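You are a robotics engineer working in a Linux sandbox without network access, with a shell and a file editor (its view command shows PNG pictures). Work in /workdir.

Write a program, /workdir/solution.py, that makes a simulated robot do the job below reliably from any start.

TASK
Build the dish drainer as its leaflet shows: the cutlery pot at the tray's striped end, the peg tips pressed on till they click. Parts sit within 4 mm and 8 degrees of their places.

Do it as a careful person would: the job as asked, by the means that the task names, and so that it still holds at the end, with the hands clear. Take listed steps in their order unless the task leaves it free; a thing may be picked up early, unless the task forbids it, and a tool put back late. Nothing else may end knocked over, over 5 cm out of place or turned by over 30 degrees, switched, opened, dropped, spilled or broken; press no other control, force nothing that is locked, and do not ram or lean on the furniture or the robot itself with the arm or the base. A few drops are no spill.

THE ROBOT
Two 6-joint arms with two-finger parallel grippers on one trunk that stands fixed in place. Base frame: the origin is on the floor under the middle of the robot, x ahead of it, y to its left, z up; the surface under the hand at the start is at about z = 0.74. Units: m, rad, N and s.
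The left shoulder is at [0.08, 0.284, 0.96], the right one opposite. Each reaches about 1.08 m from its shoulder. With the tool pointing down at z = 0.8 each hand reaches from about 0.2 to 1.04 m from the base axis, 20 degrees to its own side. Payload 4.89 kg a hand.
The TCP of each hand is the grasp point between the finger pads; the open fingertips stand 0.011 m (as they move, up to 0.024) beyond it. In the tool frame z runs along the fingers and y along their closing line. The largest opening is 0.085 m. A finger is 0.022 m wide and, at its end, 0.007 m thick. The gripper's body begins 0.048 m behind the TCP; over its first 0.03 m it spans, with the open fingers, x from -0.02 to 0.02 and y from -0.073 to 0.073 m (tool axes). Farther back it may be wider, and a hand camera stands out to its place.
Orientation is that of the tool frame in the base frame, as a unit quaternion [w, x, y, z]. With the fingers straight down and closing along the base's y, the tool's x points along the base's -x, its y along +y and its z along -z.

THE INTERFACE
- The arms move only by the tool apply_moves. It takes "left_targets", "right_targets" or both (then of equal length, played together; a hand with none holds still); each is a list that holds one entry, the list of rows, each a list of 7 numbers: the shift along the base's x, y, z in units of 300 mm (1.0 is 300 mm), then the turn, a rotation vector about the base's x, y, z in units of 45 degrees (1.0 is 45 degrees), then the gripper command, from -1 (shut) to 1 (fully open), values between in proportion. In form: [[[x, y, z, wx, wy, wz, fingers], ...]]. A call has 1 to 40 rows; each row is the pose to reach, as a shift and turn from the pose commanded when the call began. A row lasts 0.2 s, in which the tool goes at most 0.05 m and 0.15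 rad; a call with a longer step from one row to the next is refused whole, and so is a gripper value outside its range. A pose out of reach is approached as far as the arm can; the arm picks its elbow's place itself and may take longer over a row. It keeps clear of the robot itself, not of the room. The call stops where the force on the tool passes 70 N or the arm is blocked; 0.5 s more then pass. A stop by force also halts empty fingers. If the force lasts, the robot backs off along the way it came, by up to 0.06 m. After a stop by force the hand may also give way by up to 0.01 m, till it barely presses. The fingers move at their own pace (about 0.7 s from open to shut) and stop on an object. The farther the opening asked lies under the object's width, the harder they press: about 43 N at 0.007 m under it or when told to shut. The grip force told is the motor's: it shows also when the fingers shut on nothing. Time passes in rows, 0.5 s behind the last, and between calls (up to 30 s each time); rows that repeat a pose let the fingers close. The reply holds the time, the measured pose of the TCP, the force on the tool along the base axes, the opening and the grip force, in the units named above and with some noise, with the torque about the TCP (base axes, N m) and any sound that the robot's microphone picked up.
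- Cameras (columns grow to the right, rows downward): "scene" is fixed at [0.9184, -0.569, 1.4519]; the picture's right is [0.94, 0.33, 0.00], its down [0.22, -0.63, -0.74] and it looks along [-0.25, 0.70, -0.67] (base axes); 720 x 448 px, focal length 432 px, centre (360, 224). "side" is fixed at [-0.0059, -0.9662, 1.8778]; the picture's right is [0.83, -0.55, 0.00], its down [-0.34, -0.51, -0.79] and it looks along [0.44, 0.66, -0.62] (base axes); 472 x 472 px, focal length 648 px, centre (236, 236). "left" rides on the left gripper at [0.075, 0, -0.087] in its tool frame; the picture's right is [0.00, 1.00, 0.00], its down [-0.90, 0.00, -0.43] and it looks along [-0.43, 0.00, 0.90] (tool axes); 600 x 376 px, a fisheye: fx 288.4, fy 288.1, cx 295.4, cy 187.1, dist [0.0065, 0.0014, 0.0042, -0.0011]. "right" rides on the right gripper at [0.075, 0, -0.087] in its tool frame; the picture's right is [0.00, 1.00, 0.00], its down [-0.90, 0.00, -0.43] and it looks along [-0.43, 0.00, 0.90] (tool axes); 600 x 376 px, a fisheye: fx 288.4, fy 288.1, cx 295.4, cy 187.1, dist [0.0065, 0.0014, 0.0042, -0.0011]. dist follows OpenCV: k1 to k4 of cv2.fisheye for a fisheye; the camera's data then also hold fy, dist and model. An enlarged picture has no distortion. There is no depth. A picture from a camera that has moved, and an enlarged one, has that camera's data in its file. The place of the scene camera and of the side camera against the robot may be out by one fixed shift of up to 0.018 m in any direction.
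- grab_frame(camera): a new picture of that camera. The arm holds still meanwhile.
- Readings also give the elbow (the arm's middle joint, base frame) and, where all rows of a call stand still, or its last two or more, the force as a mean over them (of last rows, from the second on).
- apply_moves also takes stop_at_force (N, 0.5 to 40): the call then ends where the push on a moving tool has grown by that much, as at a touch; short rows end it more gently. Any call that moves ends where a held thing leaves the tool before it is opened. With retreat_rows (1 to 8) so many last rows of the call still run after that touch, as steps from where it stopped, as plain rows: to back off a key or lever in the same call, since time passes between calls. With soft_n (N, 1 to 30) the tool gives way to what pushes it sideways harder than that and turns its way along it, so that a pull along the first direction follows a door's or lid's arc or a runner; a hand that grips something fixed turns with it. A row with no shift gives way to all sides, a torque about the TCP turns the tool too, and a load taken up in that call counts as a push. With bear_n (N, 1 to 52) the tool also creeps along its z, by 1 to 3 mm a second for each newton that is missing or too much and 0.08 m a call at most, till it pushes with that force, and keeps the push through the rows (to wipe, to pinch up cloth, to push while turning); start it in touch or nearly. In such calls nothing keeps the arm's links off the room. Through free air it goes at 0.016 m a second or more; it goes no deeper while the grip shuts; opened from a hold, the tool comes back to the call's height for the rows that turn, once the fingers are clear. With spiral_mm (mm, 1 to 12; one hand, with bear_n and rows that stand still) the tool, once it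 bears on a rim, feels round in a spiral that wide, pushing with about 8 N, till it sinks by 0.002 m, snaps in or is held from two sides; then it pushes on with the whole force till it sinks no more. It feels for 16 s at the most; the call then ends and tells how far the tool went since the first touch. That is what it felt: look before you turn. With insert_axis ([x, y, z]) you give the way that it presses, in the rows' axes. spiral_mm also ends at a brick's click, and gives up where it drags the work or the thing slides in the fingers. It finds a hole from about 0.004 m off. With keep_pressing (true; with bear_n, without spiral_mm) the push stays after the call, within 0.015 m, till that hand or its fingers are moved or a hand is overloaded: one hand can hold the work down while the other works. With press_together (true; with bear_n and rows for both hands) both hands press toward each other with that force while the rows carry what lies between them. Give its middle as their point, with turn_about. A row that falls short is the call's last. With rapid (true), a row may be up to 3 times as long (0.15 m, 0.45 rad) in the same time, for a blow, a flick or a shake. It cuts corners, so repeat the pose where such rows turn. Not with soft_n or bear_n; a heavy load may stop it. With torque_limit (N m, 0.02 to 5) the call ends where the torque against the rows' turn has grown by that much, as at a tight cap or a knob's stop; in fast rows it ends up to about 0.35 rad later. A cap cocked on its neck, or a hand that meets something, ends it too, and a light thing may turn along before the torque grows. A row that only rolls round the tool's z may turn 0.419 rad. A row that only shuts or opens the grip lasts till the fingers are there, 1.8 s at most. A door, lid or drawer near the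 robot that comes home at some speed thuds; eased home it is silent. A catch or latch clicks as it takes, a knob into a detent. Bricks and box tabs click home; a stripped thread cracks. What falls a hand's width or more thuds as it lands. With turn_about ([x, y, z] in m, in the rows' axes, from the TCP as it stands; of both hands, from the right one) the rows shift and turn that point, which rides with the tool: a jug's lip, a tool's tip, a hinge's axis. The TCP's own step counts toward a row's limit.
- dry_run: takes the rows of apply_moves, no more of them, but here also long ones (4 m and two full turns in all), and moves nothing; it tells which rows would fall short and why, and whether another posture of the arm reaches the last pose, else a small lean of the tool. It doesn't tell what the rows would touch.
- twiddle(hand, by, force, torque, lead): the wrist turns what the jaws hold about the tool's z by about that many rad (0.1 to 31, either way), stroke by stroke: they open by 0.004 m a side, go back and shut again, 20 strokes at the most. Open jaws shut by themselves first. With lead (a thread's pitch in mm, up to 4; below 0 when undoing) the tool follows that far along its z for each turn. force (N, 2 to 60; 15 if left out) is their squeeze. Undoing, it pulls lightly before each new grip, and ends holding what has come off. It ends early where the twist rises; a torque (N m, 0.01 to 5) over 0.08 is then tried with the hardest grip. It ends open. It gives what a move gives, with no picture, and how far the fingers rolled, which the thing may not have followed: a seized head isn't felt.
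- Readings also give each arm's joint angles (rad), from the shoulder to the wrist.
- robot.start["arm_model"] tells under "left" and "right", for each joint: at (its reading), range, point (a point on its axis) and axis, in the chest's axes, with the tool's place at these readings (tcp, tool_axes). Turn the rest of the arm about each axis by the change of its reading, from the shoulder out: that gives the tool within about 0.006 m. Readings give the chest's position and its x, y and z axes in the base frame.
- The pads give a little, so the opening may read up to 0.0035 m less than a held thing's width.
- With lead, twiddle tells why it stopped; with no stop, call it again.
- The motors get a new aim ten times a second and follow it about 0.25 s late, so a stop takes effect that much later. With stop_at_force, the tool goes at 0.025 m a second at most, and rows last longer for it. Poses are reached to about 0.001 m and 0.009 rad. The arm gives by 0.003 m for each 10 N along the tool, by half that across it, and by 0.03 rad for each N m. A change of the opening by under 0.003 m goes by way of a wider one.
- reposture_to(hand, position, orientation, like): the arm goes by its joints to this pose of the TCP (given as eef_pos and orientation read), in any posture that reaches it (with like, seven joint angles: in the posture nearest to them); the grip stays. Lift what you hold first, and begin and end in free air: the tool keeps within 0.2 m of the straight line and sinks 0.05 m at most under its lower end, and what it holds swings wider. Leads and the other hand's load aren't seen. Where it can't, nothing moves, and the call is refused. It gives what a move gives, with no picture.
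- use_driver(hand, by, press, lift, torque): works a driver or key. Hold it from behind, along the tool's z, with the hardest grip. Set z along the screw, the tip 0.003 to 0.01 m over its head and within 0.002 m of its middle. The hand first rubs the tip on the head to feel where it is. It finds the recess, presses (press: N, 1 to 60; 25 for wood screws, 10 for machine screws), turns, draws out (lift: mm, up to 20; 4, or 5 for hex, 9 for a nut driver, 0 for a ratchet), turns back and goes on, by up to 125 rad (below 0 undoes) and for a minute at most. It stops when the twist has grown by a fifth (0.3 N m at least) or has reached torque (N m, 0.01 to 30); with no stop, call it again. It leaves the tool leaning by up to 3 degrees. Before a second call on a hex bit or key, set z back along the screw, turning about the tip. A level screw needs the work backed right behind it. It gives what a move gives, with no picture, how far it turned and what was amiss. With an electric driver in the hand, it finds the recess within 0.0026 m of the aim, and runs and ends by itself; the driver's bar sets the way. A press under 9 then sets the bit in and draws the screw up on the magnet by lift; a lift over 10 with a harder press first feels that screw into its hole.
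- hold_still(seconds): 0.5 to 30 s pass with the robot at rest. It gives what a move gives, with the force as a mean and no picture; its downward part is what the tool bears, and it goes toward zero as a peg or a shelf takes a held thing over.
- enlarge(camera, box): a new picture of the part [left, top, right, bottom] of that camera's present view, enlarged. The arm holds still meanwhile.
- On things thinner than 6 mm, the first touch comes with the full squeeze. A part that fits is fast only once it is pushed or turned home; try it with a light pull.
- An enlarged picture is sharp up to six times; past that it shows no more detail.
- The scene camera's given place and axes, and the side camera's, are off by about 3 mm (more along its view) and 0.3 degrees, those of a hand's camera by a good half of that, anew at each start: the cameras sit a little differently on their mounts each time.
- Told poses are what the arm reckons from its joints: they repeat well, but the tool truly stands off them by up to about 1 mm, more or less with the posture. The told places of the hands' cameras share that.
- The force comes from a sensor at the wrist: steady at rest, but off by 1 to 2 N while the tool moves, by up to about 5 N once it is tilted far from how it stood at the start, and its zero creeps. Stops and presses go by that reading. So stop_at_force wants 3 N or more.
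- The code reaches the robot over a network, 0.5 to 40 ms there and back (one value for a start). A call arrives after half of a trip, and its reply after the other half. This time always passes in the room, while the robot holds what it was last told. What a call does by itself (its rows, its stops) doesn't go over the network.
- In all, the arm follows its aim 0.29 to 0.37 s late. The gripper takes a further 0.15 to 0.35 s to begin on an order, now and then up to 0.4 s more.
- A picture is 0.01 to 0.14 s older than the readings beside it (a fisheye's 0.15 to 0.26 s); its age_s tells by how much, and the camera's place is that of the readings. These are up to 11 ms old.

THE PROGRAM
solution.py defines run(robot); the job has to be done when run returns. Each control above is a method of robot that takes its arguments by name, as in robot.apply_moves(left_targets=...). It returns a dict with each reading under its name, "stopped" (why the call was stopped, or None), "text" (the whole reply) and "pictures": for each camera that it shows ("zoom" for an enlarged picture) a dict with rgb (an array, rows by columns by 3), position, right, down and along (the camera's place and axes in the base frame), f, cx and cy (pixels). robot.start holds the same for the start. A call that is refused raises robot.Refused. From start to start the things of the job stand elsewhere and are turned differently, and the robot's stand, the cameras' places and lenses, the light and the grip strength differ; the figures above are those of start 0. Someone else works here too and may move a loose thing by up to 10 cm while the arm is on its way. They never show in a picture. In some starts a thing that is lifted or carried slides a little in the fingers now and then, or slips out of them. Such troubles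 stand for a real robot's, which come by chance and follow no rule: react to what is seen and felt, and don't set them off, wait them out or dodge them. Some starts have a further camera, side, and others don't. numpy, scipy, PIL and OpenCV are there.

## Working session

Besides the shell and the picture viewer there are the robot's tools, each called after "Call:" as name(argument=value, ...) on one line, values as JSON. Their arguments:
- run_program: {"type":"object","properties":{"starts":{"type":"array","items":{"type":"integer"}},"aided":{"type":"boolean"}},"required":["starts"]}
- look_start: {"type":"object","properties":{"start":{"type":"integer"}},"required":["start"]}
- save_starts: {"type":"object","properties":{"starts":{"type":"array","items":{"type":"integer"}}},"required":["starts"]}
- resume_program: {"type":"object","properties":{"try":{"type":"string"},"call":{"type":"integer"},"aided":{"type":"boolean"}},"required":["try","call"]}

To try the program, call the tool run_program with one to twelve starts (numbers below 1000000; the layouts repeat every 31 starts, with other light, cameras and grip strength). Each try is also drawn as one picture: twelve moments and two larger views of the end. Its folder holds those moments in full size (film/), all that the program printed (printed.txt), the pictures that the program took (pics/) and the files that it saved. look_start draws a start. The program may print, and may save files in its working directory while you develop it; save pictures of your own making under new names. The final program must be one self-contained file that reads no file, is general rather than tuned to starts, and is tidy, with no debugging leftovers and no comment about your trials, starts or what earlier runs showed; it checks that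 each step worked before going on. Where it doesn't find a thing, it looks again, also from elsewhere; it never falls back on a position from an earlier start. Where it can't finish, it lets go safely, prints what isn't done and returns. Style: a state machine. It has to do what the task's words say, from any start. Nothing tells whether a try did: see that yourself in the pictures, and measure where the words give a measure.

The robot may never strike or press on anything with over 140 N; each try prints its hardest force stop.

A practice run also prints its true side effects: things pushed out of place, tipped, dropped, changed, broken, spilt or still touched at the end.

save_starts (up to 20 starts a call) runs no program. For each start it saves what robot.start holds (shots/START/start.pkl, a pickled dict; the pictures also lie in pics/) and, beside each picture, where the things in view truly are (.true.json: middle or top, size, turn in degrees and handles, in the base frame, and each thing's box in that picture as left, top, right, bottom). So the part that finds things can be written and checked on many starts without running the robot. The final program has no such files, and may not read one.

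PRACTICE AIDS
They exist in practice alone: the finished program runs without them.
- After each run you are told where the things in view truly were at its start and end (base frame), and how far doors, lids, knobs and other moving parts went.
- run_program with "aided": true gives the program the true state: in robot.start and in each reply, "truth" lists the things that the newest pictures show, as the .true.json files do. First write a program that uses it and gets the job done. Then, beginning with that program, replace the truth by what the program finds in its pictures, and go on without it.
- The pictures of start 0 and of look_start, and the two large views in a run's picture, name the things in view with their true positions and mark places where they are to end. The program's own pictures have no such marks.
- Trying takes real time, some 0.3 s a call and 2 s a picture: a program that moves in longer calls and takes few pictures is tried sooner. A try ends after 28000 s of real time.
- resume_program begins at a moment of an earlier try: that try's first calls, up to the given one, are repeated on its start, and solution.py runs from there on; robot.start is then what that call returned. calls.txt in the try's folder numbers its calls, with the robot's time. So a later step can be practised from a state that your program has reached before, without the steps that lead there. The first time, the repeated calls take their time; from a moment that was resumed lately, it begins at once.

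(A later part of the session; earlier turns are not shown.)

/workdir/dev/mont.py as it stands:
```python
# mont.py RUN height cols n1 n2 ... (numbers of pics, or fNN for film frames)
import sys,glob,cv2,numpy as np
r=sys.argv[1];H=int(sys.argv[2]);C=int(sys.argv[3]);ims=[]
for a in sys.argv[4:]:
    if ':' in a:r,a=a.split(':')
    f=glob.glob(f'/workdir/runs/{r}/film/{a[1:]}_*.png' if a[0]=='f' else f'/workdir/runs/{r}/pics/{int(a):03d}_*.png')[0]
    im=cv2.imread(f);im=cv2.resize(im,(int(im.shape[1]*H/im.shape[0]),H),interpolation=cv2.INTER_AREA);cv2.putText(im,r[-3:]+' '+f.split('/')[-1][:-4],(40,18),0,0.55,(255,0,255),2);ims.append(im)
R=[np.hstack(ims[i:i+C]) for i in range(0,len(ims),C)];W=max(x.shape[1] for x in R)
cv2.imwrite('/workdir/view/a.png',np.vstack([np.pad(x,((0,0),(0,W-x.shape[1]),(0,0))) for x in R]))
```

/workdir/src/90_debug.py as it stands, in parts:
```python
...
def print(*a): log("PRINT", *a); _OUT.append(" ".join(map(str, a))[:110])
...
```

```bash
cd /workdir && cat src/40_arms.py; grep -n -E "^(TRAY|BEARER|RAIL|LONG|SHORT|POT|TIP|DIVIDER|HOLE|IN_HAND|ON_TABLE|SWUNG|TUMBLED|SEATED)" -A3 src/*.py | head -120
```

```text
# ------------------------------------------------------------------------------------ the arms

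SHOULDER = np.array([0.06, 0.42, 0.96])
UPPER_ARM, FOREARM, WRIST_OFFSET, WRIST_LINK, TOOL_LENGTH = 0.425, 0.392, 0.134, 0.1, 0.242
FULL_STRETCH, ARM_RADIUS, WIDE_OPEN = 0.805, 0.075, 0.085


class Setback(Exception):
    """A step has not worked out."""


class Posture:
    """How an arm stands for a tool frame, or for each of a stack; the right mirrors the left."""

    def __init__(self, side, tools, spare):
        mirror = np.array([1, side, 1])
        place, x, z = (tools[..., :3, i] * mirror for i in (3, 0, 2))
        wrist = place - TOOL_LENGTH * z - SHOULDER
        offset = WRIST_OFFSET / np.maximum(norm(wrist[..., :2], axis=-1), WRIST_OFFSET)
        pan = np.arctan2(wrist[..., 1], wrist[..., 0]) + np.arcsin(offset)
        outward = np.stack([np.cos(pan), np.sin(pan), 0 * pan], -1)
        sideways = np.cross(Z, outward)
        link = unit(np.cross(z, sideways))
        end = wrist - WRIST_LINK * link + WRIST_OFFSET * sideways
        self.stretch = norm(end, axis=-1)
        cosine = (self.stretch ** 2 - UPPER_ARM ** 2 - FOREARM ** 2) / (2 * UPPER_ARM * FOREARM)
        bend = np.arccos(np.clip(cosine, -1, 1))
        lean = (np.arctan2(dot(end, outward), end[..., 2])
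                - np.arctan2(FOREARM * np.sin(bend), UPPER_ARM + FOREARM * np.cos(bend)))
        pitch = lean + bend + np.arctan2(link[..., 2], dot(link, outward))
        elbow = UPPER_ARM * (np.sin(lean)[..., None] * outward + np.cos(lean)[..., None] * Z)
        from_other_arm = norm(wrist[..., :2] + (0, 2 * SHOULDER[1]), axis=-1)
        self.roll = np.arctan2(dot(np.cross(link, x), z), -dot(link, x))
        self.outward = outward * mirror
        self.leftmost = (side * (np.stack([elbow, end, wrist])[..., 1] + SHOULDER[1])).max(0) + ARM_RADIUS
        self.possible = ((self.stretch < FULL_STRETCH + 0.008 * (1 - spare)) & (self.stretch > 0.2) & (offset < 0.55)
                         & (abs(self.roll) < 3.0 - 0.1 * spare) & (abs(dot(z, sideways)) < 0.93 - 0.05 * spare)
                         & (abs(pitch - 2.2) < 1.5 - 0.1 * spare) & (z[..., 2] < -0.35 - 0.1 * spare)
                         & (from_other_arm > 0.3 + 0.03 * spare))


def downward(place, pitch=0.0):
    """A tool frame with the fingers down, or pitched ahead, and the camera on the robot's side."""
    return pose(place, np.multiply.outer(np.pi - pitch, Y))


def in_steps(frames, step):
    """The way from the first frame through the others, in steps of limited shift and turn."""
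    way = []
    for start, end in zip(frames, frames[1:]):
        shift, turn = end[:3, 3] - start[:3, 3], turn_between(start, end)
        n = int(max(norm(shift), 0.32 * norm(turn)) / step) + 1
        way += [shifted(turned(start, turn * k / n, start[:3, 3]), shift * k / n) for k in range(1, n + 1)]
    return np.array(way)


class Hand:
    """An arm with its gripper and camera, and the part that it holds."""

    def __init__(self, robot, name, side):
        self.robot, self.name, self.side = robot, name, side
        self.opening = WIDE_OPEN
        self.load = self.hold = self.held_width = None
        self.clicked = False
        self.note(robot.start)
        self.lens = robot.grab_frame(camera=name)["pictures"][name]
        self.mount = inv(self.tool) @ camera_frame(self.lens)

    def note(self, reply):
        w, x, y, z = reply[self.name + "_orientation"]
        self.tool = pose(reply[self.name + "_eef_pos"], Rotation.from_quat([x, y, z, w]).as_rotvec())
        self.width = reply[self.name + "_grip_width"]
        self.stopped, self.text = reply.get("stopped"), reply.get("text", "")
        self.clicked |= bool(re.search("heard.*(snap|click)", self.text))
        if self.load:
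            self.load.frame = self.tool @ self.hold

    @property
    def shape(self):
        return hand_shape(round(max(self.width, self.opening), 3))

    @property
    def bodies(self):
        """The gripper and its load, in the tool frame."""
        return [Body(self.shape, np.eye(4))] + ([Body(self.load.shape, self.hold)] if self.load else [])

    @property
    def corners(self):
        return np.vstack([apply(body.frame, body.shape.corners) for body in self.bodies])

    @property
    def dropped(self):
        return self.load is not None and self.width < 0.55 * self.held_width

    def posture(self, tools, spare=1):
        return Posture(self.side, tools, spare)

    def play(self, tools, **options):
        """Go through the tool frames, a row for each. Tell whether the last one was reached."""
        for chunk in (tools[first:first + 22] for first in range(0, len(tools), 22)):
            rows = [np.r_[(tool - self.tool)[:3, 3] / 0.3, turn_between(self.tool, tool) / (45 * DEG),
                          2 * self.opening / WIDE_OPEN - 1].tolist() for tool in chunk]
            self.note(self.robot.apply_moves(**{self.name + "_targets": [rows]}, **options))
            if self.dropped:
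                raise Setback("the %s has slipped out of the fingers" % self.load.shape.name)
            if self.stopped or ("out of reach" in self.text and norm((chunk[-1] - self.tool)[:3, 3]) > 5 * MM):
                return False
        return True

    def follow(self, *tools, step=0.044):
        if not self.play([*in_steps([self.tool, *tools], step), *[tools[-1]] * 3]):
            raise Setback("the %s arm was stopped: %s" % (self.name, self.stopped or "out of reach"))

    def feel_to(self, tool, force, step=4 * MM):
        """Go slowly to a tool frame. Tell whether nothing pushed back with this force on the way."""
        return self.play(in_steps([self.tool, tool], step), stop_at_force=force)

    def press_down(self, force):
        self.play([self.tool] * 4, bear_n=force, insert_axis=[0, 0, -1])

    def height_over(self, tool):
        return self.tool[2, 3] - tool[2, 3]

    def open_to(self, opening):
        self.opening, self.load = min(opening, WIDE_OPEN), None
        self.play([self.tool] * 4)

    def carries(self, part):
        """From now on the part, where it is, goes with the hand."""
        self.load, self.hold, self.held_width = part, inv(self.tool) @ part.frame, self.width

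    def let_go(self, room=FINGER_ROOM):
        """Open the fingers by so many mm, if they are shut, and draw them back."""
        self.open_to(self.opening or self.width + room * MM)
        self.play(in_steps([self.tool, *[self.tool @ pose(-STANDOFF * Z)] * 4], 0.02))

    def sweep(self, goal):
        """Tool frames from here to the goal, in which the wrist rolls the way its range allows."""
        start = self.tool
        tilt = unit(np.cross(start[:3, 2], goal[:3, 2])) * angle(start[:3, 2], goal[:3, 2])
        shift, (first, last) = (goal - start)[:3, 3], self.posture(np.array([start, goal])).roll
        turn = max(abs(last - first), norm(turn_between(start, goal)))
        share = np.linspace(0, 1, int(max(norm(shift) / 0.036, turn / 0.11)) + 2)
        frames = pose(start[:3, 3] + np.outer(share, shift), np.outer(share, tilt)) @ shifted(start, -start[:3, 3])
        excess = self.posture(frames).roll - (first + share * (last - first))
        return frames @ pose(turn=np.outer(self.side * excess, Z))

    def pixels(self, tool, points):
        return np.column_stack(project(self.lens, apply(inv(tool @ self.mount), points)))

    def sees(self, tool, points):
        """Which of the points the camera would see from a tool frame, past the fingers and the load."""
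        pixels, size = self.pixels(tool, points), np.array(self.lens["rgb"].shape[1::-1])
        local, eye = apply(inv(tool), points), self.mount[:3, 3]
        seen = (abs(pixels - size / 2) < size / 2 - 12).all(1)
        seen &= ~behind_boxes(local, eye, self.shape.boxes[:FINGER_BOXES], 1 * MM)
        if self.load:
            seen &= ~Body(self.load.shape, self.hold).hides(local, eye, 0)
        return seen

    def picture(self, points=None):
        """The whole picture, or the part of it round the points, enlarged."""
        if points is None:
            return self.robot.grab_frame(camera=self.name)["pictures"][self.name]
        size = np.array(self.lens["rgb"].shape[1::-1])
        pixels = np.clip(self.pixels(self.tool, points), 0, size)
        side = int(np.clip(np.ptp(pixels, axis=0).max() + 40, 110, size[1]))
        corner = np.clip((pixels.min(0) + pixels.max(0) - side) / 2, 0, size - side).astype(int)
        return self.robot.enlarge(camera=self.name, box=np.r_[corner, corner + side].tolist())["pictures"]["zoom"]

    def view(self, points=None):
        fingers = [apply(self.tool, box_points(box, 12 * MM)) for box in self.shape.boxes[:FINGER_BOXES]]
        return View(self.picture(points), self.tool @ self.mount, fingers)

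    def calibrate(self):
        """Learn from the finger pads in its picture how the camera truly sits on the hand."""
        corrections, eye = [], pose(self.mount[:3, 3])
        for opening in (0.04, 0.06, WIDE_OPEN):
            self.open_to(opening)
            pads = Body(pads_shape((opening + self.width) / 2), np.eye(4))
            views = [View(self.picture(apply(self.tool, pads.skin)), self.mount)]
            starts = pose([(x, y, 0) for x in span(3 * MM, 1.5 * MM) for y in span(3 * MM, 1.5 * MM)])
            found = best_fit(views, [pads], starts, looseness((5, 5, 5), (0.2, 0.2, 0.2)), axes=eye,
                             reaches=(2 * MM, 1 * MM, 0.7 * MM))
            if found.share > 0.65:
                corrections.append(np.r_[found.motion[:3, 3], turn_between(np.eye(4), found.motion)])
        if corrections:
            self.mount = inv(pose(*np.mean(corrections, 0).reshape(2, 3))) @ self.mount
        return bool(corrections)
src/20_shapes.py:128:TRAY_FLOOR, RAIL_HEIGHT, HOLE_DEPTH = 4, 26, 16
src/20_shapes.py:129:BEARER_AT, RAIL_AT, LONG_HOLE, SHORT_HOLES = 105, 50, 45, (-30, -75, -120)
src/20_shapes.py:130:POT_HOLE, POT_FLOOR, TIP_DEPTH = -47, 6, 11
src/20_shapes.py-131-
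src/20_shapes.py-132-
src/20_shapes.py-133-def tray_shape():
--
src/20_shapes.py:279:TRAY, BEARER, RAIL, POT = tray_shape(), bearer_shape(), rail_shape(), pot_shape()
src/20_shapes.py:280:TIP, DIVIDER = tip_shape(), divider_shape()
src/20_shapes.py:281:DIVIDER_CORNERS = [divider_corner(x, z) for x in (-25, 25) for z in (0, 98)]
src/20_shapes.py:282:SHORT_PEG, LONG_PEG = peg_shape("short peg", "light", 80), peg_shape("long peg", "dark", 125)
src/20_shapes.py-283-SOCKETS = [(LONG_PEG if x == 50 else SHORT_PEG, pose((x * MM, y * MM, 4 * MM)))
src/20_shapes.py-284-           for x in (-100, -50, 0, 50) for y in (-24, 24)] + [(DIVIDER, pose((105 * MM, 0, 4 * MM), np.pi / 2 * Z))]
src/20_shapes.py-285-
--
src/30_vision.py:217:ON_TABLE = looseness((10, 10, 0.3), (0.005, 0.005, 8))
src/30_vision.py:218:TUMBLED = looseness((5, 5, 2), (2.5, 2.5, 8))
src/30_vision.py-219-IN_SEAT = looseness((1, 1, 0.2), (0.01, 0.01, 1))
src/30_vision.py-220-IN_HOLE = looseness((0.2, 0.2, 0.2), (1, 1, 0.01))
src/30_vision.py-221-IN_SOCKET = looseness((0.5, 0.5, 0.2), (2.5, 2.5, 0.01))
src/30_vision.py:222:IN_HAND = looseness((4, 0.2, 4), (0.2, 4, 0.2))
src/30_vision.py:223:SWUNG = looseness((4, 1, 4), (3, 4, 0.5))
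src/30_vision.py-224-BETWEEN_VIEWS = looseness((0.5, 0.5, 0.5), (0.01, 0.01, 0.01))
src/30_vision.py-225-
src/30_vision.py-226-
```

```bash
cd /workdir/dev && python mont.py 025_start142 400 4 227 238 250 259 272 282 295 305 315 451 453 
```

```text
(no output)
```

View /workdir/view/a.png

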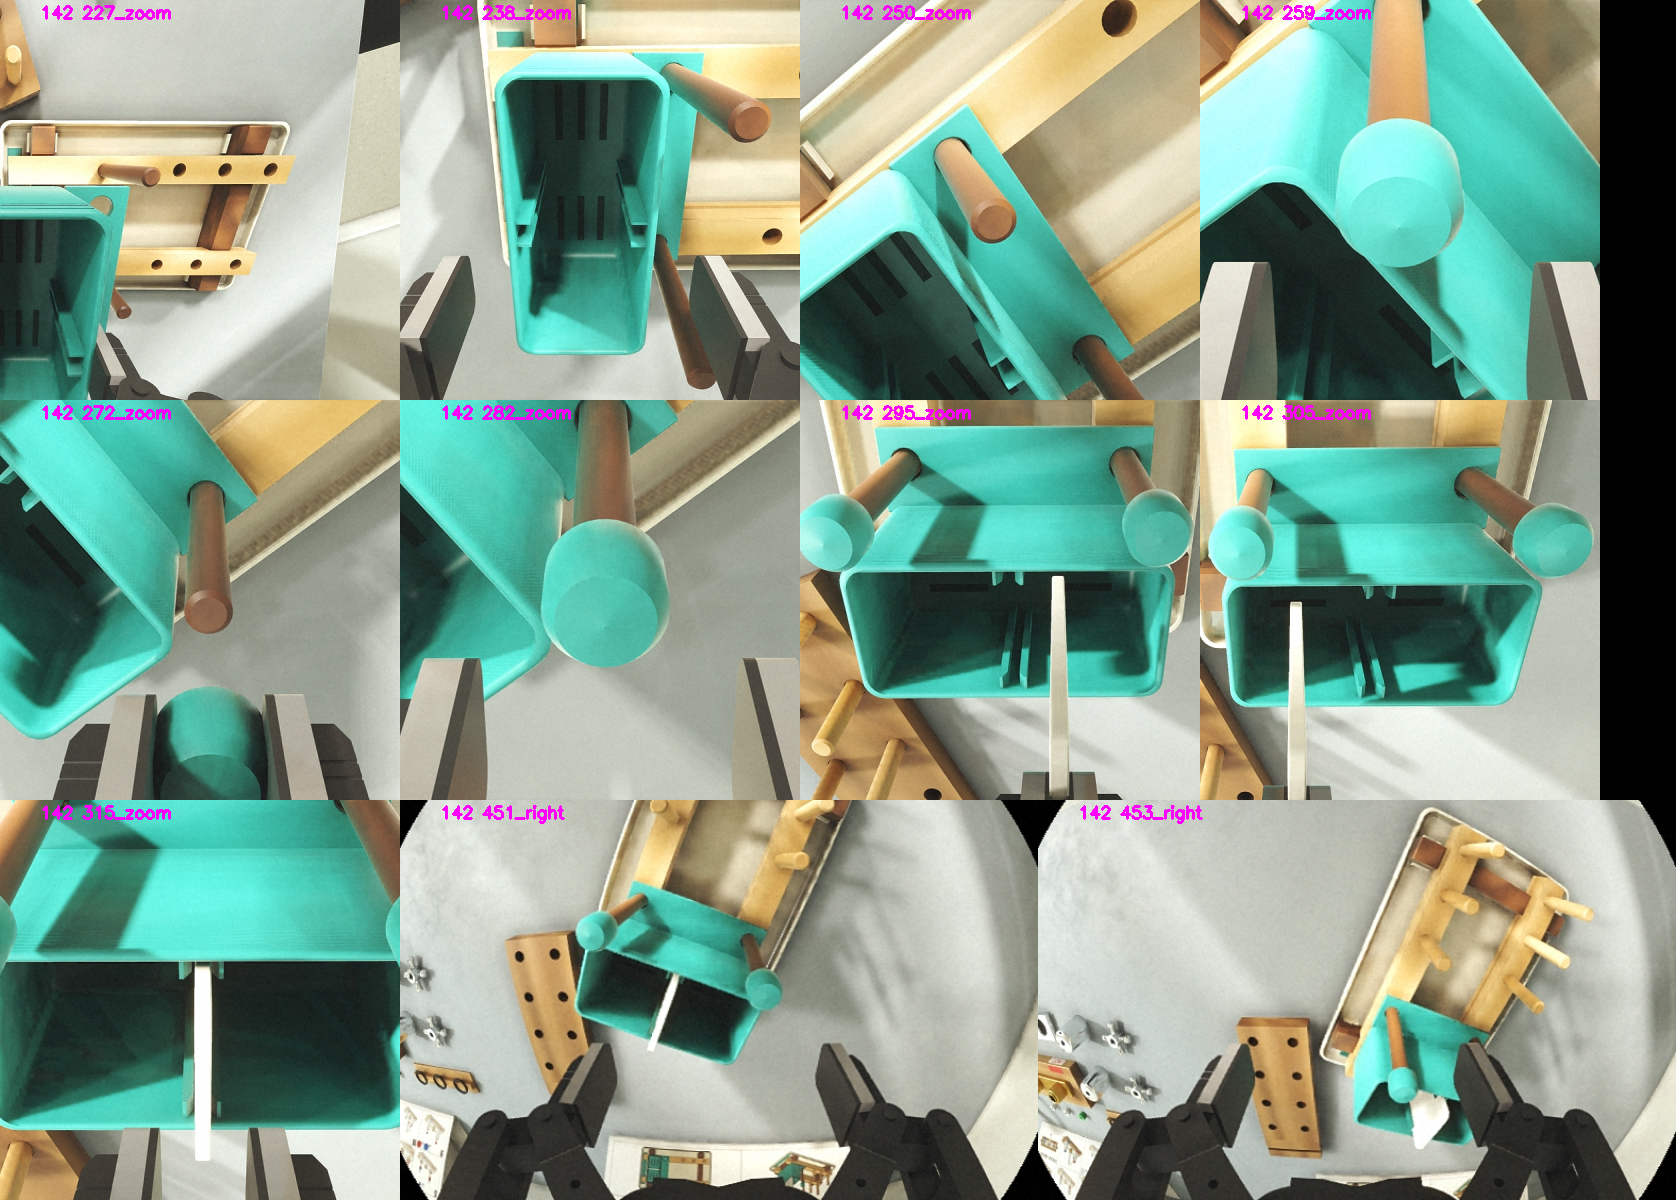

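```bash
cd /workdir && cat > solution.py <<'E'
def run(robot):
    print([l for l in robot.start["text"].split("\n") if not l.startswith(("left", "chest"))][:12])
E
```

```text
(no output)
```

Call:
resume_program(try="025_start142", call=259)

```text
start 142: the program ran to its end; ended at 469 s after 0 calls; force stops 0; side effects: dd divider is still touched; picture: runs/026_start142/film.png
truly, at the start (base frame, m): enamel drainer tray middle [0.804, 0.112, 0.747], turned -21.0 degrees; notched bearer middle [0.922, 0.475, 0.754], turned -94.0 degrees; drilled rail middle [0.76, 0.371, 0.753], turned -6.0 degrees; notched bearer middle [0.71, 0.55, 0.754], turned 53.0 degrees; drilled rail middle [0.784, 0.302, 0.753], turned 176.0 degrees; short peg middle [0.702, -0.058, 0.784], turned -90.0 degrees; short peg middle [0.702, -0.106, 0.784], turned -90.0 degrees; short peg middle [0.752, -0.058, 0.784], turned -90.0 degrees; short peg middle [0.752, -0.106, 0.784], turned -90.0 degrees; short peg middle [0.802, -0.058, 0.784], turned -90.0 degrees; short peg middle [0.802, -0.106, 0.784], turned -90.0 degrees; long peg middle [0.852, -0.058, 0.806], turned -90.0 degrees; long peg middle [0.852, -0.106, 0.806], turned -90.0 degrees; cutlery pot middle [0.939, -0.199, 0.782], turned -111.0 degrees; pot divider middle [0.907, -0.082, 0.793], turned -90.0 degrees; peg tip middle [0.598, -0.104, 0.749], turned 59.0 degrees
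truly, at the end (base frame, m): enamel drainer tray middle [0.625, 0.111, 0.747], turned -22.0 degrees; notched bearer middle [0.723, 0.073, 0.758], turned -22.0 degrees; drilled rail middle [0.606, 0.064, 0.769], turned -21.0 degrees; notched bearer middle [0.527, 0.149, 0.758], turned 159.0 degrees; drilled rail middle [0.643, 0.157, 0.769], turned -21.0 degrees; short peg middle [0.702, -0.058, 0.784], turned -90.0 degrees; short peg middle [0.702, -0.106, 0.784], turned -90.0 degrees; short peg middle [0.752, -0.058, 0.784], turned -90.0 degrees; short peg middle [0.752, -0.106, 0.784], turned -90.0 degrees; short peg middle [0.802, -0.058, 0.784], turned -90.0 degrees; short peg middle [0.802, -0.106, 0.784], turned -90.0 degrees; long peg middle [0.648, 0.048, 0.828], turned -75.0 degrees; long peg middle [0.685, 0.141, 0.828], turned -75.0 degrees; cutlery pot middle [0.695, 0.084, 0.824], turned -22.0 degrees; pot divider middle [0.712, 0.078, 0.929], turned 158.0 degrees; peg tip middle [0.648, 0.048, 0.889], turned 74.0 degrees
['time: 469.1', 'right_eef_pos: [0.7079, 0.079, 0.9897]', 'right_orientation: [0.091, 0.188, 0.978, -0.017]', 'right_ft_force: [-0.3, -1.2, -0.2]', 'right_mean force: [-0.33, -0.91, -0.13]', 'right_moment: [0.15, -0.02, 0.01]', 'right_grip_width: 0.004', 'right_gripper_force: 37.4', 'right_joint angles: [0.536, 0.771, 0.0, 0.922, 1.806, 1.717, 0.908]', 'right_elbow: [0.311, -0.2628, 1.2641]', "right joints allow a turn about the tool's z of: [2.094, -3.84]"]
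```

Call:
resume_program(try="025_start142", call=263)

```text
start 142: the program ran to its end; ended at 478 s after 0 calls; force stops 0; side effects: dd divider is still touched; picture: runs/027_start142/film.png
truly, at the start (base frame, m): enamel drainer tray middle [0.804, 0.112, 0.747], turned -21.0 degrees; notched bearer middle [0.922, 0.475, 0.754], turned -94.0 degrees; drilled rail middle [0.76, 0.371, 0.753], turned -6.0 degrees; notched bearer middle [0.71, 0.55, 0.754], turned 53.0 degrees; drilled rail middle [0.784, 0.302, 0.753], turned 176.0 degrees; short peg middle [0.702, -0.058, 0.784], turned -90.0 degrees; short peg middle [0.702, -0.106, 0.784], turned -90.0 degrees; short peg middle [0.752, -0.058, 0.784], turned -90.0 degrees; short peg middle [0.752, -0.106, 0.784], turned -90.0 degrees; short peg middle [0.802, -0.058, 0.784], turned -90.0 degrees; short peg middle [0.802, -0.106, 0.784], turned -90.0 degrees; long peg middle [0.852, -0.058, 0.806], turned -90.0 degrees; long peg middle [0.852, -0.106, 0.806], turned -90.0 degrees; cutlery pot middle [0.939, -0.199, 0.782], turned -111.0 degrees; pot divider middle [0.907, -0.082, 0.793], turned -90.0 degrees; peg tip middle [0.598, -0.104, 0.749], turned 59.0 degrees
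truly, at the end (base frame, m): enamel drainer tray middle [0.625, 0.111, 0.747], turned -22.0 degrees; notched bearer middle [0.723, 0.073, 0.758], turned -22.0 degrees; drilled rail middle [0.606, 0.064, 0.769], turned -21.0 degrees; notched bearer middle [0.527, 0.149, 0.758], turned 159.0 degrees; drilled rail middle [0.643, 0.157, 0.769], turned -21.0 degrees; short peg middle [0.702, -0.058, 0.784], turned -90.0 degrees; short peg middle [0.702, -0.106, 0.784], turned -90.0 degrees; short peg middle [0.752, -0.058, 0.784], turned -90.0 degrees; short peg middle [0.752, -0.106, 0.784], turned -90.0 degrees; short peg middle [0.802, -0.058, 0.784], turned -90.0 degrees; short peg middle [0.802, -0.106, 0.784], turned -90.0 degrees; long peg middle [0.649, 0.048, 0.828], turned -76.0 degrees; long peg middle [0.686, 0.141, 0.828], turned -78.0 degrees; cutlery pot middle [0.696, 0.084, 0.824], turned -22.0 degrees; pot divider middle [0.712, 0.078, 0.837], turned 158.0 degrees; peg tip middle [0.649, 0.048, 0.889], turned 73.0 degrees
['time: 478.5', 'right_eef_pos: [0.7085, 0.0787, 0.8985]', 'right_orientation: [0.086, 0.188, 0.978, -0.016]', 'right_ft_force: [-0.3, -0.9, 7.7]', 'right_mean force: [-0.1, -0.89, 6.41]', 'right_moment: [0.14, 0.21, -0.02]', 'right_grip_width: 0.004', 'right_gripper_force: 37.4', 'right_joint angles: [0.532, 0.831, 0.0, 1.052, 1.991, 1.709, 0.906]', 'right_elbow: [0.327, -0.2548, 1.2471]', "right joints allow a turn about the tool's z of: [2.094, -3.84]"]
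```

Call:
resume_program(try="025_start142", call=269)

```text
start 142: the program ran to its end; ended at 487 s after 0 calls; force stops 0; side effects: dd divider is still touched; picture: runs/028_start142/film.png
truly, at the start (base frame, m): enamel drainer tray middle [0.804, 0.112, 0.747], turned -21.0 degrees; notched bearer middle [0.922, 0.475, 0.754], turned -94.0 degrees; drilled rail middle [0.76, 0.371, 0.753], turned -6.0 degrees; notched bearer middle [0.71, 0.55, 0.754], turned 53.0 degrees; drilled rail middle [0.784, 0.302, 0.753], turned 176.0 degrees; short peg middle [0.702, -0.058, 0.784], turned -90.0 degrees; short peg middle [0.702, -0.106, 0.784], turned -90.0 degrees; short peg middle [0.752, -0.058, 0.784], turned -90.0 degrees; short peg middle [0.752, -0.106, 0.784], turned -90.0 degrees; short peg middle [0.802, -0.058, 0.784], turned -90.0 degrees; short peg middle [0.802, -0.106, 0.784], turned -90.0 degrees; long peg middle [0.852, -0.058, 0.806], turned -90.0 degrees; long peg middle [0.852, -0.106, 0.806], turned -90.0 degrees; cutlery pot middle [0.939, -0.199, 0.782], turned -111.0 degrees; pot divider middle [0.907, -0.082, 0.793], turned -90.0 degrees; peg tip middle [0.598, -0.104, 0.749], turned 59.0 degrees
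truly, at the end (base frame, m): enamel drainer tray middle [0.625, 0.111, 0.747], turned -22.0 degrees; notched bearer middle [0.723, 0.073, 0.758], turned -22.0 degrees; drilled rail middle [0.606, 0.064, 0.769], turned -21.0 degrees; notched bearer middle [0.527, 0.149, 0.758], turned 159.0 degrees; drilled rail middle [0.643, 0.157, 0.769], turned -21.0 degrees; short peg middle [0.702, -0.058, 0.784], turned -90.0 degrees; short peg middle [0.702, -0.106, 0.784], turned -90.0 degrees; short peg middle [0.752, -0.058, 0.784], turned -90.0 degrees; short peg middle [0.752, -0.106, 0.784], turned -90.0 degrees; short peg middle [0.802, -0.058, 0.784], turned -90.0 degrees; short peg middle [0.802, -0.106, 0.784], turned -90.0 degrees; long peg middle [0.649, 0.048, 0.828], turned -76.0 degrees; long peg middle [0.686, 0.141, 0.828], turned -78.0 degrees; cutlery pot middle [0.697, 0.083, 0.824], turned -22.0 degrees; pot divider middle [0.713, 0.076, 0.93], turned 158.0 degrees; peg tip middle [0.649, 0.048, 0.889], turned 73.0 degrees
['time: 486.8', 'right_eef_pos: [0.7097, 0.0776, 0.9911]', 'right_orientation: [0.086, 0.188, 0.978, -0.018]', 'right_ft_force: [-0.4, -1.0, -0.1]', 'right_mean force: [-0.27, -0.64, 0.15]', 'right_moment: [0.12, -0.06, 0.0]', 'right_grip_width: 0.004', 'right_gripper_force: 37.4', 'right_joint angles: [0.531, 0.777, 0.0, 0.906, 1.789, 1.712, 0.902]', 'right_elbow: [0.313, -0.2628, 1.2631]', "right joints allow a turn about the tool's z of: [2.094, -3.84]"]
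```

Call:
resume_program(try="025_start142", call=273)

```text
start 142: the program ran to its end; ended at 496 s after 0 calls; force stops 0; side effects: dd divider is still touched; picture: runs/029_start142/film.png
truly, at the start (base frame, m): enamel drainer tray middle [0.804, 0.112, 0.747], turned -21.0 degrees; notched bearer middle [0.922, 0.475, 0.754], turned -94.0 degrees; drilled rail middle [0.76, 0.371, 0.753], turned -6.0 degrees; notched bearer middle [0.71, 0.55, 0.754], turned 53.0 degrees; drilled rail middle [0.784, 0.302, 0.753], turned 176.0 degrees; short peg middle [0.702, -0.058, 0.784], turned -90.0 degrees; short peg middle [0.702, -0.106, 0.784], turned -90.0 degrees; short peg middle [0.752, -0.058, 0.784], turned -90.0 degrees; short peg middle [0.752, -0.106, 0.784], turned -90.0 degrees; short peg middle [0.802, -0.058, 0.784], turned -90.0 degrees; short peg middle [0.802, -0.106, 0.784], turned -90.0 degrees; long peg middle [0.852, -0.058, 0.806], turned -90.0 degrees; long peg middle [0.852, -0.106, 0.806], turned -90.0 degrees; cutlery pot middle [0.939, -0.199, 0.782], turned -111.0 degrees; pot divider middle [0.907, -0.082, 0.793], turned -90.0 degrees; peg tip middle [0.598, -0.104, 0.749], turned 59.0 degrees
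truly, at the end (base frame, m): enamel drainer tray middle [0.625, 0.111, 0.747], turned -22.0 degrees; notched bearer middle [0.723, 0.073, 0.758], turned -22.0 degrees; drilled rail middle [0.607, 0.064, 0.769], turned -21.0 degrees; notched bearer middle [0.527, 0.149, 0.758], turned 159.0 degrees; drilled rail middle [0.644, 0.157, 0.769], turned -21.0 degrees; short peg middle [0.702, -0.058, 0.784], turned -90.0 degrees; short peg middle [0.702, -0.106, 0.784], turned -90.0 degrees; short peg middle [0.752, -0.058, 0.784], turned -90.0 degrees; short peg middle [0.752, -0.106, 0.784], turned -90.0 degrees; short peg middle [0.802, -0.058, 0.784], turned -90.0 degrees; short peg middle [0.802, -0.106, 0.784], turned -90.0 degrees; long peg middle [0.652, 0.047, 0.829], turned -78.0 degrees; long peg middle [0.689, 0.14, 0.829], turned -77.0 degrees; cutlery pot middle [0.697, 0.083, 0.824], turned -22.0 degrees; pot divider middle [0.713, 0.077, 0.837], turned 158.0 degrees; peg tip middle [0.655, 0.045, 0.889], turned 71.0 degrees
['time: 496.2', 'right_eef_pos: [0.7099, 0.0784, 0.8983]', 'right_orientation: [0.084, 0.188, 0.978, -0.018]', 'right_ft_force: [-1.0, -1.2, 9.8]', 'right_mean force: [-0.94, -0.94, 7.35]', 'right_moment: [0.11, 0.22, 0.02]', 'right_grip_width: 0.004', 'right_gripper_force: 37.4', 'right_joint angles: [0.531, 0.836, 0.0, 1.044, 1.983, 1.707, 0.902]', 'right_elbow: [0.328, -0.2538, 1.2451]', "right joints allow a turn about the tool's z of: [2.094, -3.84]"]
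```

```bash
cd /workdir && sed -i 's/^STOP = .*/STOP = SHORT_PEG/; s/^FORCE = .*/FORCE = {}/' src/90_debug.py && ./build.sh && ls dev/*.py | tr '\n' ' '; sed -n 130,260p src/30_vision.py; grep -n "def track" -A32 src/60_finding.py; grep -n "def divider_shape" -A28 src/20_shapes.py;  grep -n "def pot_shape" -A32 src/20_shapes.py
```

```text
2191 solution.py
dev/ba.py dev/base0.py dev/bench.py dev/bias.py dev/cands.py dev/chk.py dev/common.py dev/d122.py dev/dims.py dev/drops.py dev/e1.py dev/e2.py dev/e3.py dev/e4.py dev/e5.py dev/e6.py dev/ed.py dev/endcheck.py dev/ends.py dev/g112.py dev/kin0.py dev/layouts.py dev/lf.py dev/lf2.py dev/lf91.py dev/lfall.py dev/lfgeo.py dev/lfmoved.py dev/lib.py dev/mask.py dev/mont.py dev/moved.py dev/refind.py dev/replan.py dev/resurvey.py dev/s123.py dev/s78.py dev/s96.py dev/sim.py dev/st.py dev/stand.py dev/surv2.py dev/svall.py dev/t1.py dev/t68.py dev/tools_sum.py dev/tr.py dev/vw.py     bulge = across * radius[:, None]
    points = points + bulge
    sees_a, sees_b = dot(face_a, to_eye) > 0.04, dot(face_b, to_eye) > 0.04
    on_arc = np.minimum(dot(bulge, face_a), dot(bulge, face_b)) >= -0.05 * abs(radius)
    shown = np.where(radius != 0, on_arc, np.where(crease, sees_a | sees_b, sees_a ^ sees_b))
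    shown &= abs(dot(along, to_eye)) < 0.985
    if not body.shape.round:
        shown &= ~body.hides(points, eye, -0.6 * MM)
    return points[shown], along[shown], across[shown]


def visible_edges(view, bodies, others=()):
    """The outlines of the bodies, as far as they are in the picture and nothing hides them."""
    outlines = [outline(body, view.eye) for body in bodies]
    owner = np.concatenate([np.full(len(points), i) for i, (points, _, _) in enumerate(outlines)])
    points, along, across = (np.concatenate(column) for column in zip(*outlines))
    shown = view.read(view.free, *view.pixels(points))
    for i, body in enumerate([*bodies, *(other for other in others if other not in bodies)]):
        exposed = shown & (owner != i)
        shown[exposed] = ~body.hides(points[exposed], view.eye, 0.5 * MM)
    return points[shown], along[shown], across[shown]


def nearby_edges(view, points, along, across, reach):
    """Offsets across each model edge at which the picture has an edge, and the edges' strengths."""
    step = np.maximum(0.6 * view.pixel_size(points), reach / 14)
    ticks = np.arange(-18, 19)
    line = points[:, None] + (ticks * step[:, None])[..., None] * across[:, None]
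    profile = 0
    for side in (-2, -1, 0, 1, 2):
        u, v = view.pixels(line + (side * step)[:, None, None] * along[:, None])
        profile = profile + cv2.remap(view.contrast, np.float32(u), np.float32(v), cv2.INTER_LINEAR) / 5
    slope = norm(np.gradient(cv2.GaussianBlur(profile, (7, 1), 1.0), axis=1), axis=2)
    before, here, after = slope[:, :-2], slope[:, 1:-1], slope[:, 2:]
    peak = (here > before) & (here >= after) & view.read(view.free, u, v)[:, 1:-1]
    fraction = np.clip(0.5 * (before - after) / np.minimum(before + after - 2 * here, -1e-6), -0.5, 0.5)
    faint = np.maximum(2.0, 0.2 * here.max(1, keepdims=True))
    return (ticks[1:-1] + fraction) * step[:, None], peak * here ** 2 / (here ** 2 + faint ** 2)


def fit(views, bodies, loose, others=(), axes=None, reaches=(4 * MM, 2 * MM, 1 * MM)):
    """The common motion that lays the bodies' edges on those of the pictures.

    loose tells how far they may be off: three shifts along and three turns about the axes of a
    frame. The result also has the share of the edge points that found an edge, and their number.
    """
    axes = pose(bodies[0].centre) if axes is None else axes
    stiffness, moved, motion = np.diag(1 / np.square(loose)), np.zeros(6), np.eye(4)
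    for reach in reaches:
        about, found = apply(motion, axes[:3, 3]), []
        for view in views:
            points, along, across = visible_edges(view, [body.moved(motion) for body in bodies],
                                                  [other for other in others if other not in bodies])
            if len(points):
                lever = np.hstack([across @ axes[:3, :3], np.cross(points - about, across) @ axes[:3, :3]])
                found.append((lever, view.pixel_size(points), *nearby_edges(view, points, along, across, reach)))
        if not found:
            return Fit(motion, 0.0, 0)
        lever, pixel, offsets, strengths = (np.concatenate(column) for column in zip(*found))
        rows, step = np.arange(len(lever)), np.zeros(6)
        for narrowing in (0.7, 0.55, 0.4, 0.3, 0.25, 0.2):
            width = np.maximum(narrowing * reach, 0.8 * pixel)
            appeal = strengths * np.exp(-0.5 * ((offsets - (lever @ step)[:, None]) / width[:, None]) ** 2)
            best = appeal.argmax(1)
            weighted = lever.T * appeal[rows, best] / (0.3 * MM + pixel) ** 2
            step = np.linalg.solve(weighted @ lever + stiffness, weighted @ offsets[rows, best] - stiffness @ moved)
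        motion = shifted(turned(motion, rotate(axes, step[3:]), about), rotate(axes, step[:3]))
        moved += step
    near = abs(offsets[rows, best] - lever @ step) < 0.25 * MM + pixel
    return Fit(motion, np.average(near & (strengths[rows, best] > 0.4), weights=pixel ** -3), len(rows))


def best_fit(views, bodies, starts, loose, others=(), **options):
    """The best of the fits that begin with each of several motions."""
    others = [other for other in others if other not in bodies]
    best = Fit(np.eye(4), 0.0, 0)
    for start in starts:
        found = fit(views, [body.moved(start) for body in bodies], loose, others, **options)
        if found.share > best.share and found.seen > 20:
            best = found._replace(motion=found.motion @ start)
    return best


def looseness(shifts, turns):
    return np.r_[np.multiply(shifts, MM), np.multiply(turns, DEG)]


ON_TABLE = looseness((10, 10, 0.3), (0.005, 0.005, 8))
TUMBLED = looseness((5, 5, 2), (2.5, 2.5, 8))
IN_SEAT = looseness((1, 1, 0.2), (0.01, 0.01, 1))
IN_HOLE = looseness((0.2, 0.2, 0.2), (1, 1, 0.01))
IN_SOCKET = looseness((0.5, 0.5, 0.2), (2.5, 2.5, 0.01))
IN_HAND = looseness((4, 0.2, 4), (0.2, 4, 0.2))
SWUNG = looseness((4, 1, 4), (3, 4, 0.5))
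BETWEEN_VIEWS = looseness((0.5, 0.5, 0.5), (0.01, 0.01, 0.01))


def edge_scores(views, body, motions, tolerance):
    """For each motion of a body, how well its outline falls on edges of the pictures."""
    points, along, _ = outline(body, body.centre + 9 * (rotate(body.frame, Y) if body.shape is DIVIDER else Z))
    some = np.linspace(0, len(points) - 1, 64).astype(int)
    places = apply(motions, body.centre[None])
    shrink = {view: max(1, int(tolerance / view.pixel_size(places).min())) for view in views}
    scores = []
    for chunk in np.array_split(motions, len(motions) // 2000 + 1):
        def agreement(view, u, v):
            u2, v2 = view.pixels(apply(chunk, points[some] + along[some] * MM))
            way = (u2 - u) + 1j * (v2 - v) + 1e-9
            return (view.read(view.edge_map(shrink[view]), u, v) * way.conj() / way).real
        scores.append(blend(views, apply(chunk, points[some]), agreement, 0.15).mean(1))
    return np.concatenate(scores)


def coloured_motions(views, body, places, rises, others):
    """The motions, each to one of the places, after which a body lies where its colour shows."""
    marks, colour = apply(body.frame, body.shape.coloured), body.shape.colour
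    pivot = marks[0] * (1, 1, 0)
    places = places[colour_at(views, places + marks[0] - pivot, colour, rises, 0) > 0.45]
    for other in others:
        places = places[other.distance(places + marks[0] - pivot + rises[-1] * Z) > 0]
    radius = norm((body.skin - pivot)[:, :2], axis=1).max()
    count = 1 if body.shape.round and abs(body.frame[2, 2]) > 0.9 else int(radius / MM)
    turns = pose(turn=np.outer(np.arange(count) * 2 * np.pi / count, Z)) @ pose(-pivot)
    at, turn = np.indices((len(places), count), np.int32).reshape(2, -1)
    missing = np.zeros(len(at))
    for i, mark in enumerate(apply(turns, marks).swapaxes(0, 1)):
        missing += 1 - colour_at(views, places[at] + mark[turn], colour, rises)
        kept = missing < 0.4 + 0.25 * (i + 1)
        at, turn, missing = at[kept], turn[kept], missing[kept]
    best = np.argsort(missing)[:12000 * len(rises)]
    return pose(places[at[best]]) @ turns[turn[best]] if len(best) else np.zeros((0, 4, 4))
190:def track(room, views, bodies, loose, axes=None):
191-    """Fit bodies that are about where they were. Return the fit, or None if they do not show."""
192-    axes = pose(bodies[0].centre) if axes is None else axes
193-    shape, frame, half_turn = bodies[0].shape, bodies[0].frame, []
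194-    if (shape is RAIL and loose is ON_TABLE) or (shape is TIP and (loose is ON_TABLE or loose is TUMBLED)):
195-        half_turn = [frame @ shape.flip(Z if shape is RAIL else X) @ inv(frame)]
196-    found = best_fit(views, bodies, [np.eye(4), *half_turn], loose, room.bodies, axes=axes,
197-                     reaches=(2 * MM, 1.5 * MM, 1 * MM))
198-    nudges = [size * loose * way for way in np.eye(6) if loose @ way > (2 * DEG if way[3:].any() else 3 * MM)
199-              for size in (-0.5, 0.5, -1, 1, -2, 2)]
200-    for good_enough, tries in ((0.92, [np.zeros(6)]), (CLEAR, nudges)):
201-        if found.share < good_enough:
202-            starts = [axes @ pose(nudge[:3], nudge[3:]) @ inv(axes) for nudge in tries] + half_turn
203-            other = best_fit(views, bodies, starts, loose, room.bodies, axes=axes, reaches=FAR_TO_NEAR)
204-            if other.share > found.share + 0.05 and other.share * other.seen > 0.9 * found.share * found.seen:
205-                found = other
206-    return found if found.share > RECOGNISED else None
207-
208-
209-def tell_ends(room, views, divider):
210-    """Turn the frame of a loose divider end for end if its corners show it to lie that way."""
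211-    def misfit(view, corner):
212-        others = [other for other in room.bodies if other is not divider]
213-        corner = corner.moved(fit([view], [corner], BETWEEN_VIEWS, others, reaches=(1.5 * MM, 1 * MM)).motion)
214-        edges = visible_edges(view, [corner], others)
215-        if len(edges[0]) < 25:
216-            return np.nan
217-        offsets, strengths = nearby_edges(view, *edges, 1 * MM)
218-        return np.where(strengths > 0.4, abs(offsets), 1).min(1).clip(0, 0.6 * MM).mean()
219-
220-    other_way = divider.frame @ DIVIDER.flip(Y)
221-    gains = [misfit(view, Body(corner, divider.frame)) - misfit(view, Body(opposite, other_way))
222-             for view in views for corner, opposite in zip(DIVIDER_CORNERS, DIVIDER_CORNERS[::-1])]
251:def divider_shape(step=3):
252-    s = Shape("divider", "white")
253-    half = [(22, 0), (25, 4), (25, 92), (24.2, 95), (22, 97.2), (19, 98)]
254-    s.prism(half + [(-x, z) for x, z in half[::-1]], -2, 2, step)
255-    s.box((-25, 25), (-2, 2), (5, 93))
256-    s.box((-20, 20), (-2, 2), (0, 98))
257-    s.paint([0, -18, 18], [0], [49, 8, 90])
258-    for side in (-1, 1):
259-        s.grip((0, 0, 49 + 39 * side), Y, 4)
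260-        s.grip((0, 0, 49 + 39 * side), X, 50, 3)
261-        s.grip((0, 0, 49 + 15 * side), X, 50, 3)
262-        for z in (10, 49, 88):
263-            s.grip((19 * side, 0, z), Y, 4, 3)
264-    s.same_when_flipped(Z)
265-    s.may_lie(X, Y)
266-    s.brinks = [pose(turn=roll * DEG * X) @ pose(turn=spin * DEG * Y)
267-                for roll in (-50, 50) for spin in (0, 90, 180, 270)]
268-    return s
269-
270-
271-def divider_corner(x, z):
272-    """A corner of the divider in fine detail: the upper ones are round, the lower ones are cut."""
273-    s = divider_shape(0.6)
274-    s.edges = s.edges[(abs(s.edges[:, [0, 2]] / MM - (x, z)) < 10).all(1)]
275-    s.edges[:, 13] = False
276-    return s
277-
278-
279-TRAY, BEARER, RAIL, POT = tray_shape(), bearer_shape(), rail_shape(), pot_shape()
206:def pot_shape():
207-    s = Shape("pot", "teal")
208-    s.prism([(-62, 0), (-29, 0), (-29, POT_FLOOR), (-62, POT_FLOOR)], -62, 62, 7)
209-    s.edges = s.edges[s.edges[:, 0] < -30 * MM]
210-    s.ring((0, 0, 85), 29, 62, 8, (90, 0), 4, crease=False)
211-    s.ring((0, 0, 85), 26, 59, 5, (90, 180), 4, crease=False)
212-    s.line((29, -54, 0), (29, 54, 0), X, -Z, 5)
213-    for side in (-1, 1):
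214-        s.ring((POT_HOLE, RAIL_AT * side, POT_FLOOR), 7, 7, 7, (90, 90), 1.6)
215-        for x in (-12, 0, 12):
216-            s.ring((x, 32 * side, POT_FLOOR + 0.3), 2, 15, 0, (90, 90), 4)
217-        for end in (-1, 1):
218-            s.line((21 * end, 54 * side, 8), (21 * end, 54 * side, 80), end * X, side * Y, 5, radius=8)
219-        s.box((26 * side, 29 * side), (-57, 57), (0, 84))
220-        s.box((-24, 24), (59 * side, 62 * side), (0, 84))
221-        for end in (-1, 1):
222-            s.box((19 * side, 26 * side), (2.6 * end, 5 * end), (POT_FLOOR, 78))
223-    s.box((-62, 26), (-62, 62), (0, POT_FLOOR))
224-    s.paint([0, -20, 20], [0, -52, 52], [45, 78])
225-    s.paint([-48], [-28, 0, 28], [3])
226-    s.grip((0, 0, 71), X, 58)
227-    for side in (-1, 1):
228-        s.grip((0, 46 * side, 42), X, 58, 4)
229-        s.grip((0, 60.5 * side, 74), Y, 3, 5)
230-        s.grip((27.5 * side, 22 * side, 74), X, 3, 5)
231-    s.grip((-48, 0, 3), Z, POT_FLOOR, 4)
232-    s.may_lie(X, -X, Y, -Y * 1.24, 2 * X)
233-    s.rolls_over(X, 40)
234-    s.rolls_over(Y, 38)
235-    return s
236-
237-
238-def tip_shape():
```

Call:
run_program(starts=[142,127], aided=true)

```text
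start 142: the program ran to its end; ended at 578 s after 298 calls; force stops 0; side effects: none; picture: runs/030_start142/film.png
truly, at the start (base frame, m): enamel drainer tray middle [0.804, 0.112, 0.747], turned -21.0 degrees; notched bearer middle [0.922, 0.475, 0.754], turned -94.0 degrees; drilled rail middle [0.76, 0.371, 0.753], turned -6.0 degrees; notched bearer middle [0.71, 0.55, 0.754], turned 53.0 degrees; drilled rail middle [0.784, 0.302, 0.753], turned 176.0 degrees; short peg middle [0.702, -0.058, 0.784], turned -90.0 degrees; short peg middle [0.702, -0.106, 0.784], turned -90.0 degrees; short peg middle [0.752, -0.058, 0.784], turned -90.0 degrees; short peg middle [0.752, -0.106, 0.784], turned -90.0 degrees; short peg middle [0.802, -0.058, 0.784], turned -90.0 degrees; short peg middle [0.802, -0.106, 0.784], turned -90.0 degrees; long peg middle [0.852, -0.058, 0.806], turned -90.0 degrees; long peg middle [0.852, -0.106, 0.806], turned -90.0 degrees; cutlery pot middle [0.939, -0.199, 0.782], turned -111.0 degrees; pot divider middle [0.907, -0.082, 0.793], turned -90.0 degrees; peg tip middle [0.598, -0.104, 0.749], turned 59.0 degrees
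truly, at the end (base frame, m): enamel drainer tray middle [0.624, 0.111, 0.747], turned -22.0 degrees; notched bearer middle [0.722, 0.072, 0.758], turned -22.0 degrees; drilled rail middle [0.606, 0.064, 0.769], turned -22.0 degrees; notched bearer middle [0.528, 0.15, 0.758], turned 158.0 degrees; drilled rail middle [0.643, 0.157, 0.769], turned -22.0 degrees; short peg middle [0.702, -0.058, 0.784], turned -90.0 degrees; short peg middle [0.702, -0.106, 0.784], turned -90.0 degrees; short peg middle [0.752, -0.058, 0.784], turned -90.0 degrees; short peg middle [0.752, -0.106, 0.784], turned -90.0 degrees; short peg middle [0.802, -0.058, 0.784], turned -90.0 degrees; short peg middle [0.802, -0.106, 0.784], turned -90.0 degrees; long peg middle [0.647, 0.047, 0.828], turned -75.0 degrees; long peg middle [0.685, 0.14, 0.828], turned -75.0 degrees; cutlery pot middle [0.694, 0.083, 0.824], turned -22.0 degrees; pot divider middle [0.709, 0.076, 0.837], turned 158.0 degrees; peg tip middle [0.647, 0.047, 0.889], turned 74.0 degrees

seated 10 calls 298 563s

start 127: the program ran to its end; ended at 448 s after 253 calls; force stops 0; side effects: none; picture: runs/030_start127/film.png
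truly, at the start (base frame, m): enamel drainer tray middle [0.876, 0.085, 0.747], turned 18.0 degrees; notched bearer middle [0.83, 0.391, 0.754], turned -94.0 degrees; drilled rail middle [0.848, 0.259, 0.753], turned 1.0 degrees; notched bearer middle [0.762, 0.467, 0.754], turned 74.0 degrees; drilled rail middle [0.856, 0.331, 0.753], turned -2.0 degrees; short peg middle [0.752, -0.158, 0.784], turned -90.0 degrees; short peg middle [0.752, -0.206, 0.784], turned -90.0 degrees; short peg middle [0.802, -0.158, 0.784], turned -90.0 degrees; short peg middle [0.802, -0.206, 0.784], turned -90.0 degrees; short peg middle [0.852, -0.158, 0.784], turned -90.0 degrees; short peg middle [0.852, -0.206, 0.784], turned -90.0 degrees; long peg middle [0.902, -0.158, 0.806], turned -90.0 degrees; long peg middle [0.902, -0.206, 0.806], turned -90.0 degrees; cutlery pot middle [0.879, -0.324, 0.782], turned -83.0 degrees; pot divider middle [0.957, -0.182, 0.793], turned -90.0 degrees; peg tip middle [0.655, -0.173, 0.749], turned 26.0 degrees
truly, at the end (base frame, m): enamel drainer tray middle [0.678, 0.0, 0.747], turned 17.0 degrees; notched bearer middle [0.779, 0.03, 0.758], turned -163.0 degrees; drilled rail middle [0.694, -0.049, 0.769], turned 17.0 degrees; notched bearer middle [0.579, -0.032, 0.758], turned 17.0 degrees; drilled rail middle [0.664, 0.047, 0.769], turned 17.0 degrees; short peg middle [0.752, -0.158, 0.784], turned -90.0 degrees; short peg middle [0.752, -0.206, 0.784], turned -90.0 degrees; short peg middle [0.802, -0.158, 0.784], turned -90.0 degrees; short peg middle [0.802, -0.206, 0.784], turned -90.0 degrees; short peg middle [0.852, -0.158, 0.784], turned -90.0 degrees; short peg middle [0.852, -0.206, 0.784], turned -90.0 degrees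; long peg middle [0.737, -0.035, 0.828], turned -89.0 degrees; long peg middle [0.707, 0.06, 0.828], turned -60.0 degrees; cutlery pot middle [0.751, 0.021, 0.824], turned 18.0 degrees; pot divider middle [0.767, 0.026, 0.837], turned 18.0 degrees; peg tip middle [0.737, -0.035, 0.889], turned 27.0 degrees

seated 10 calls 253 366s
```

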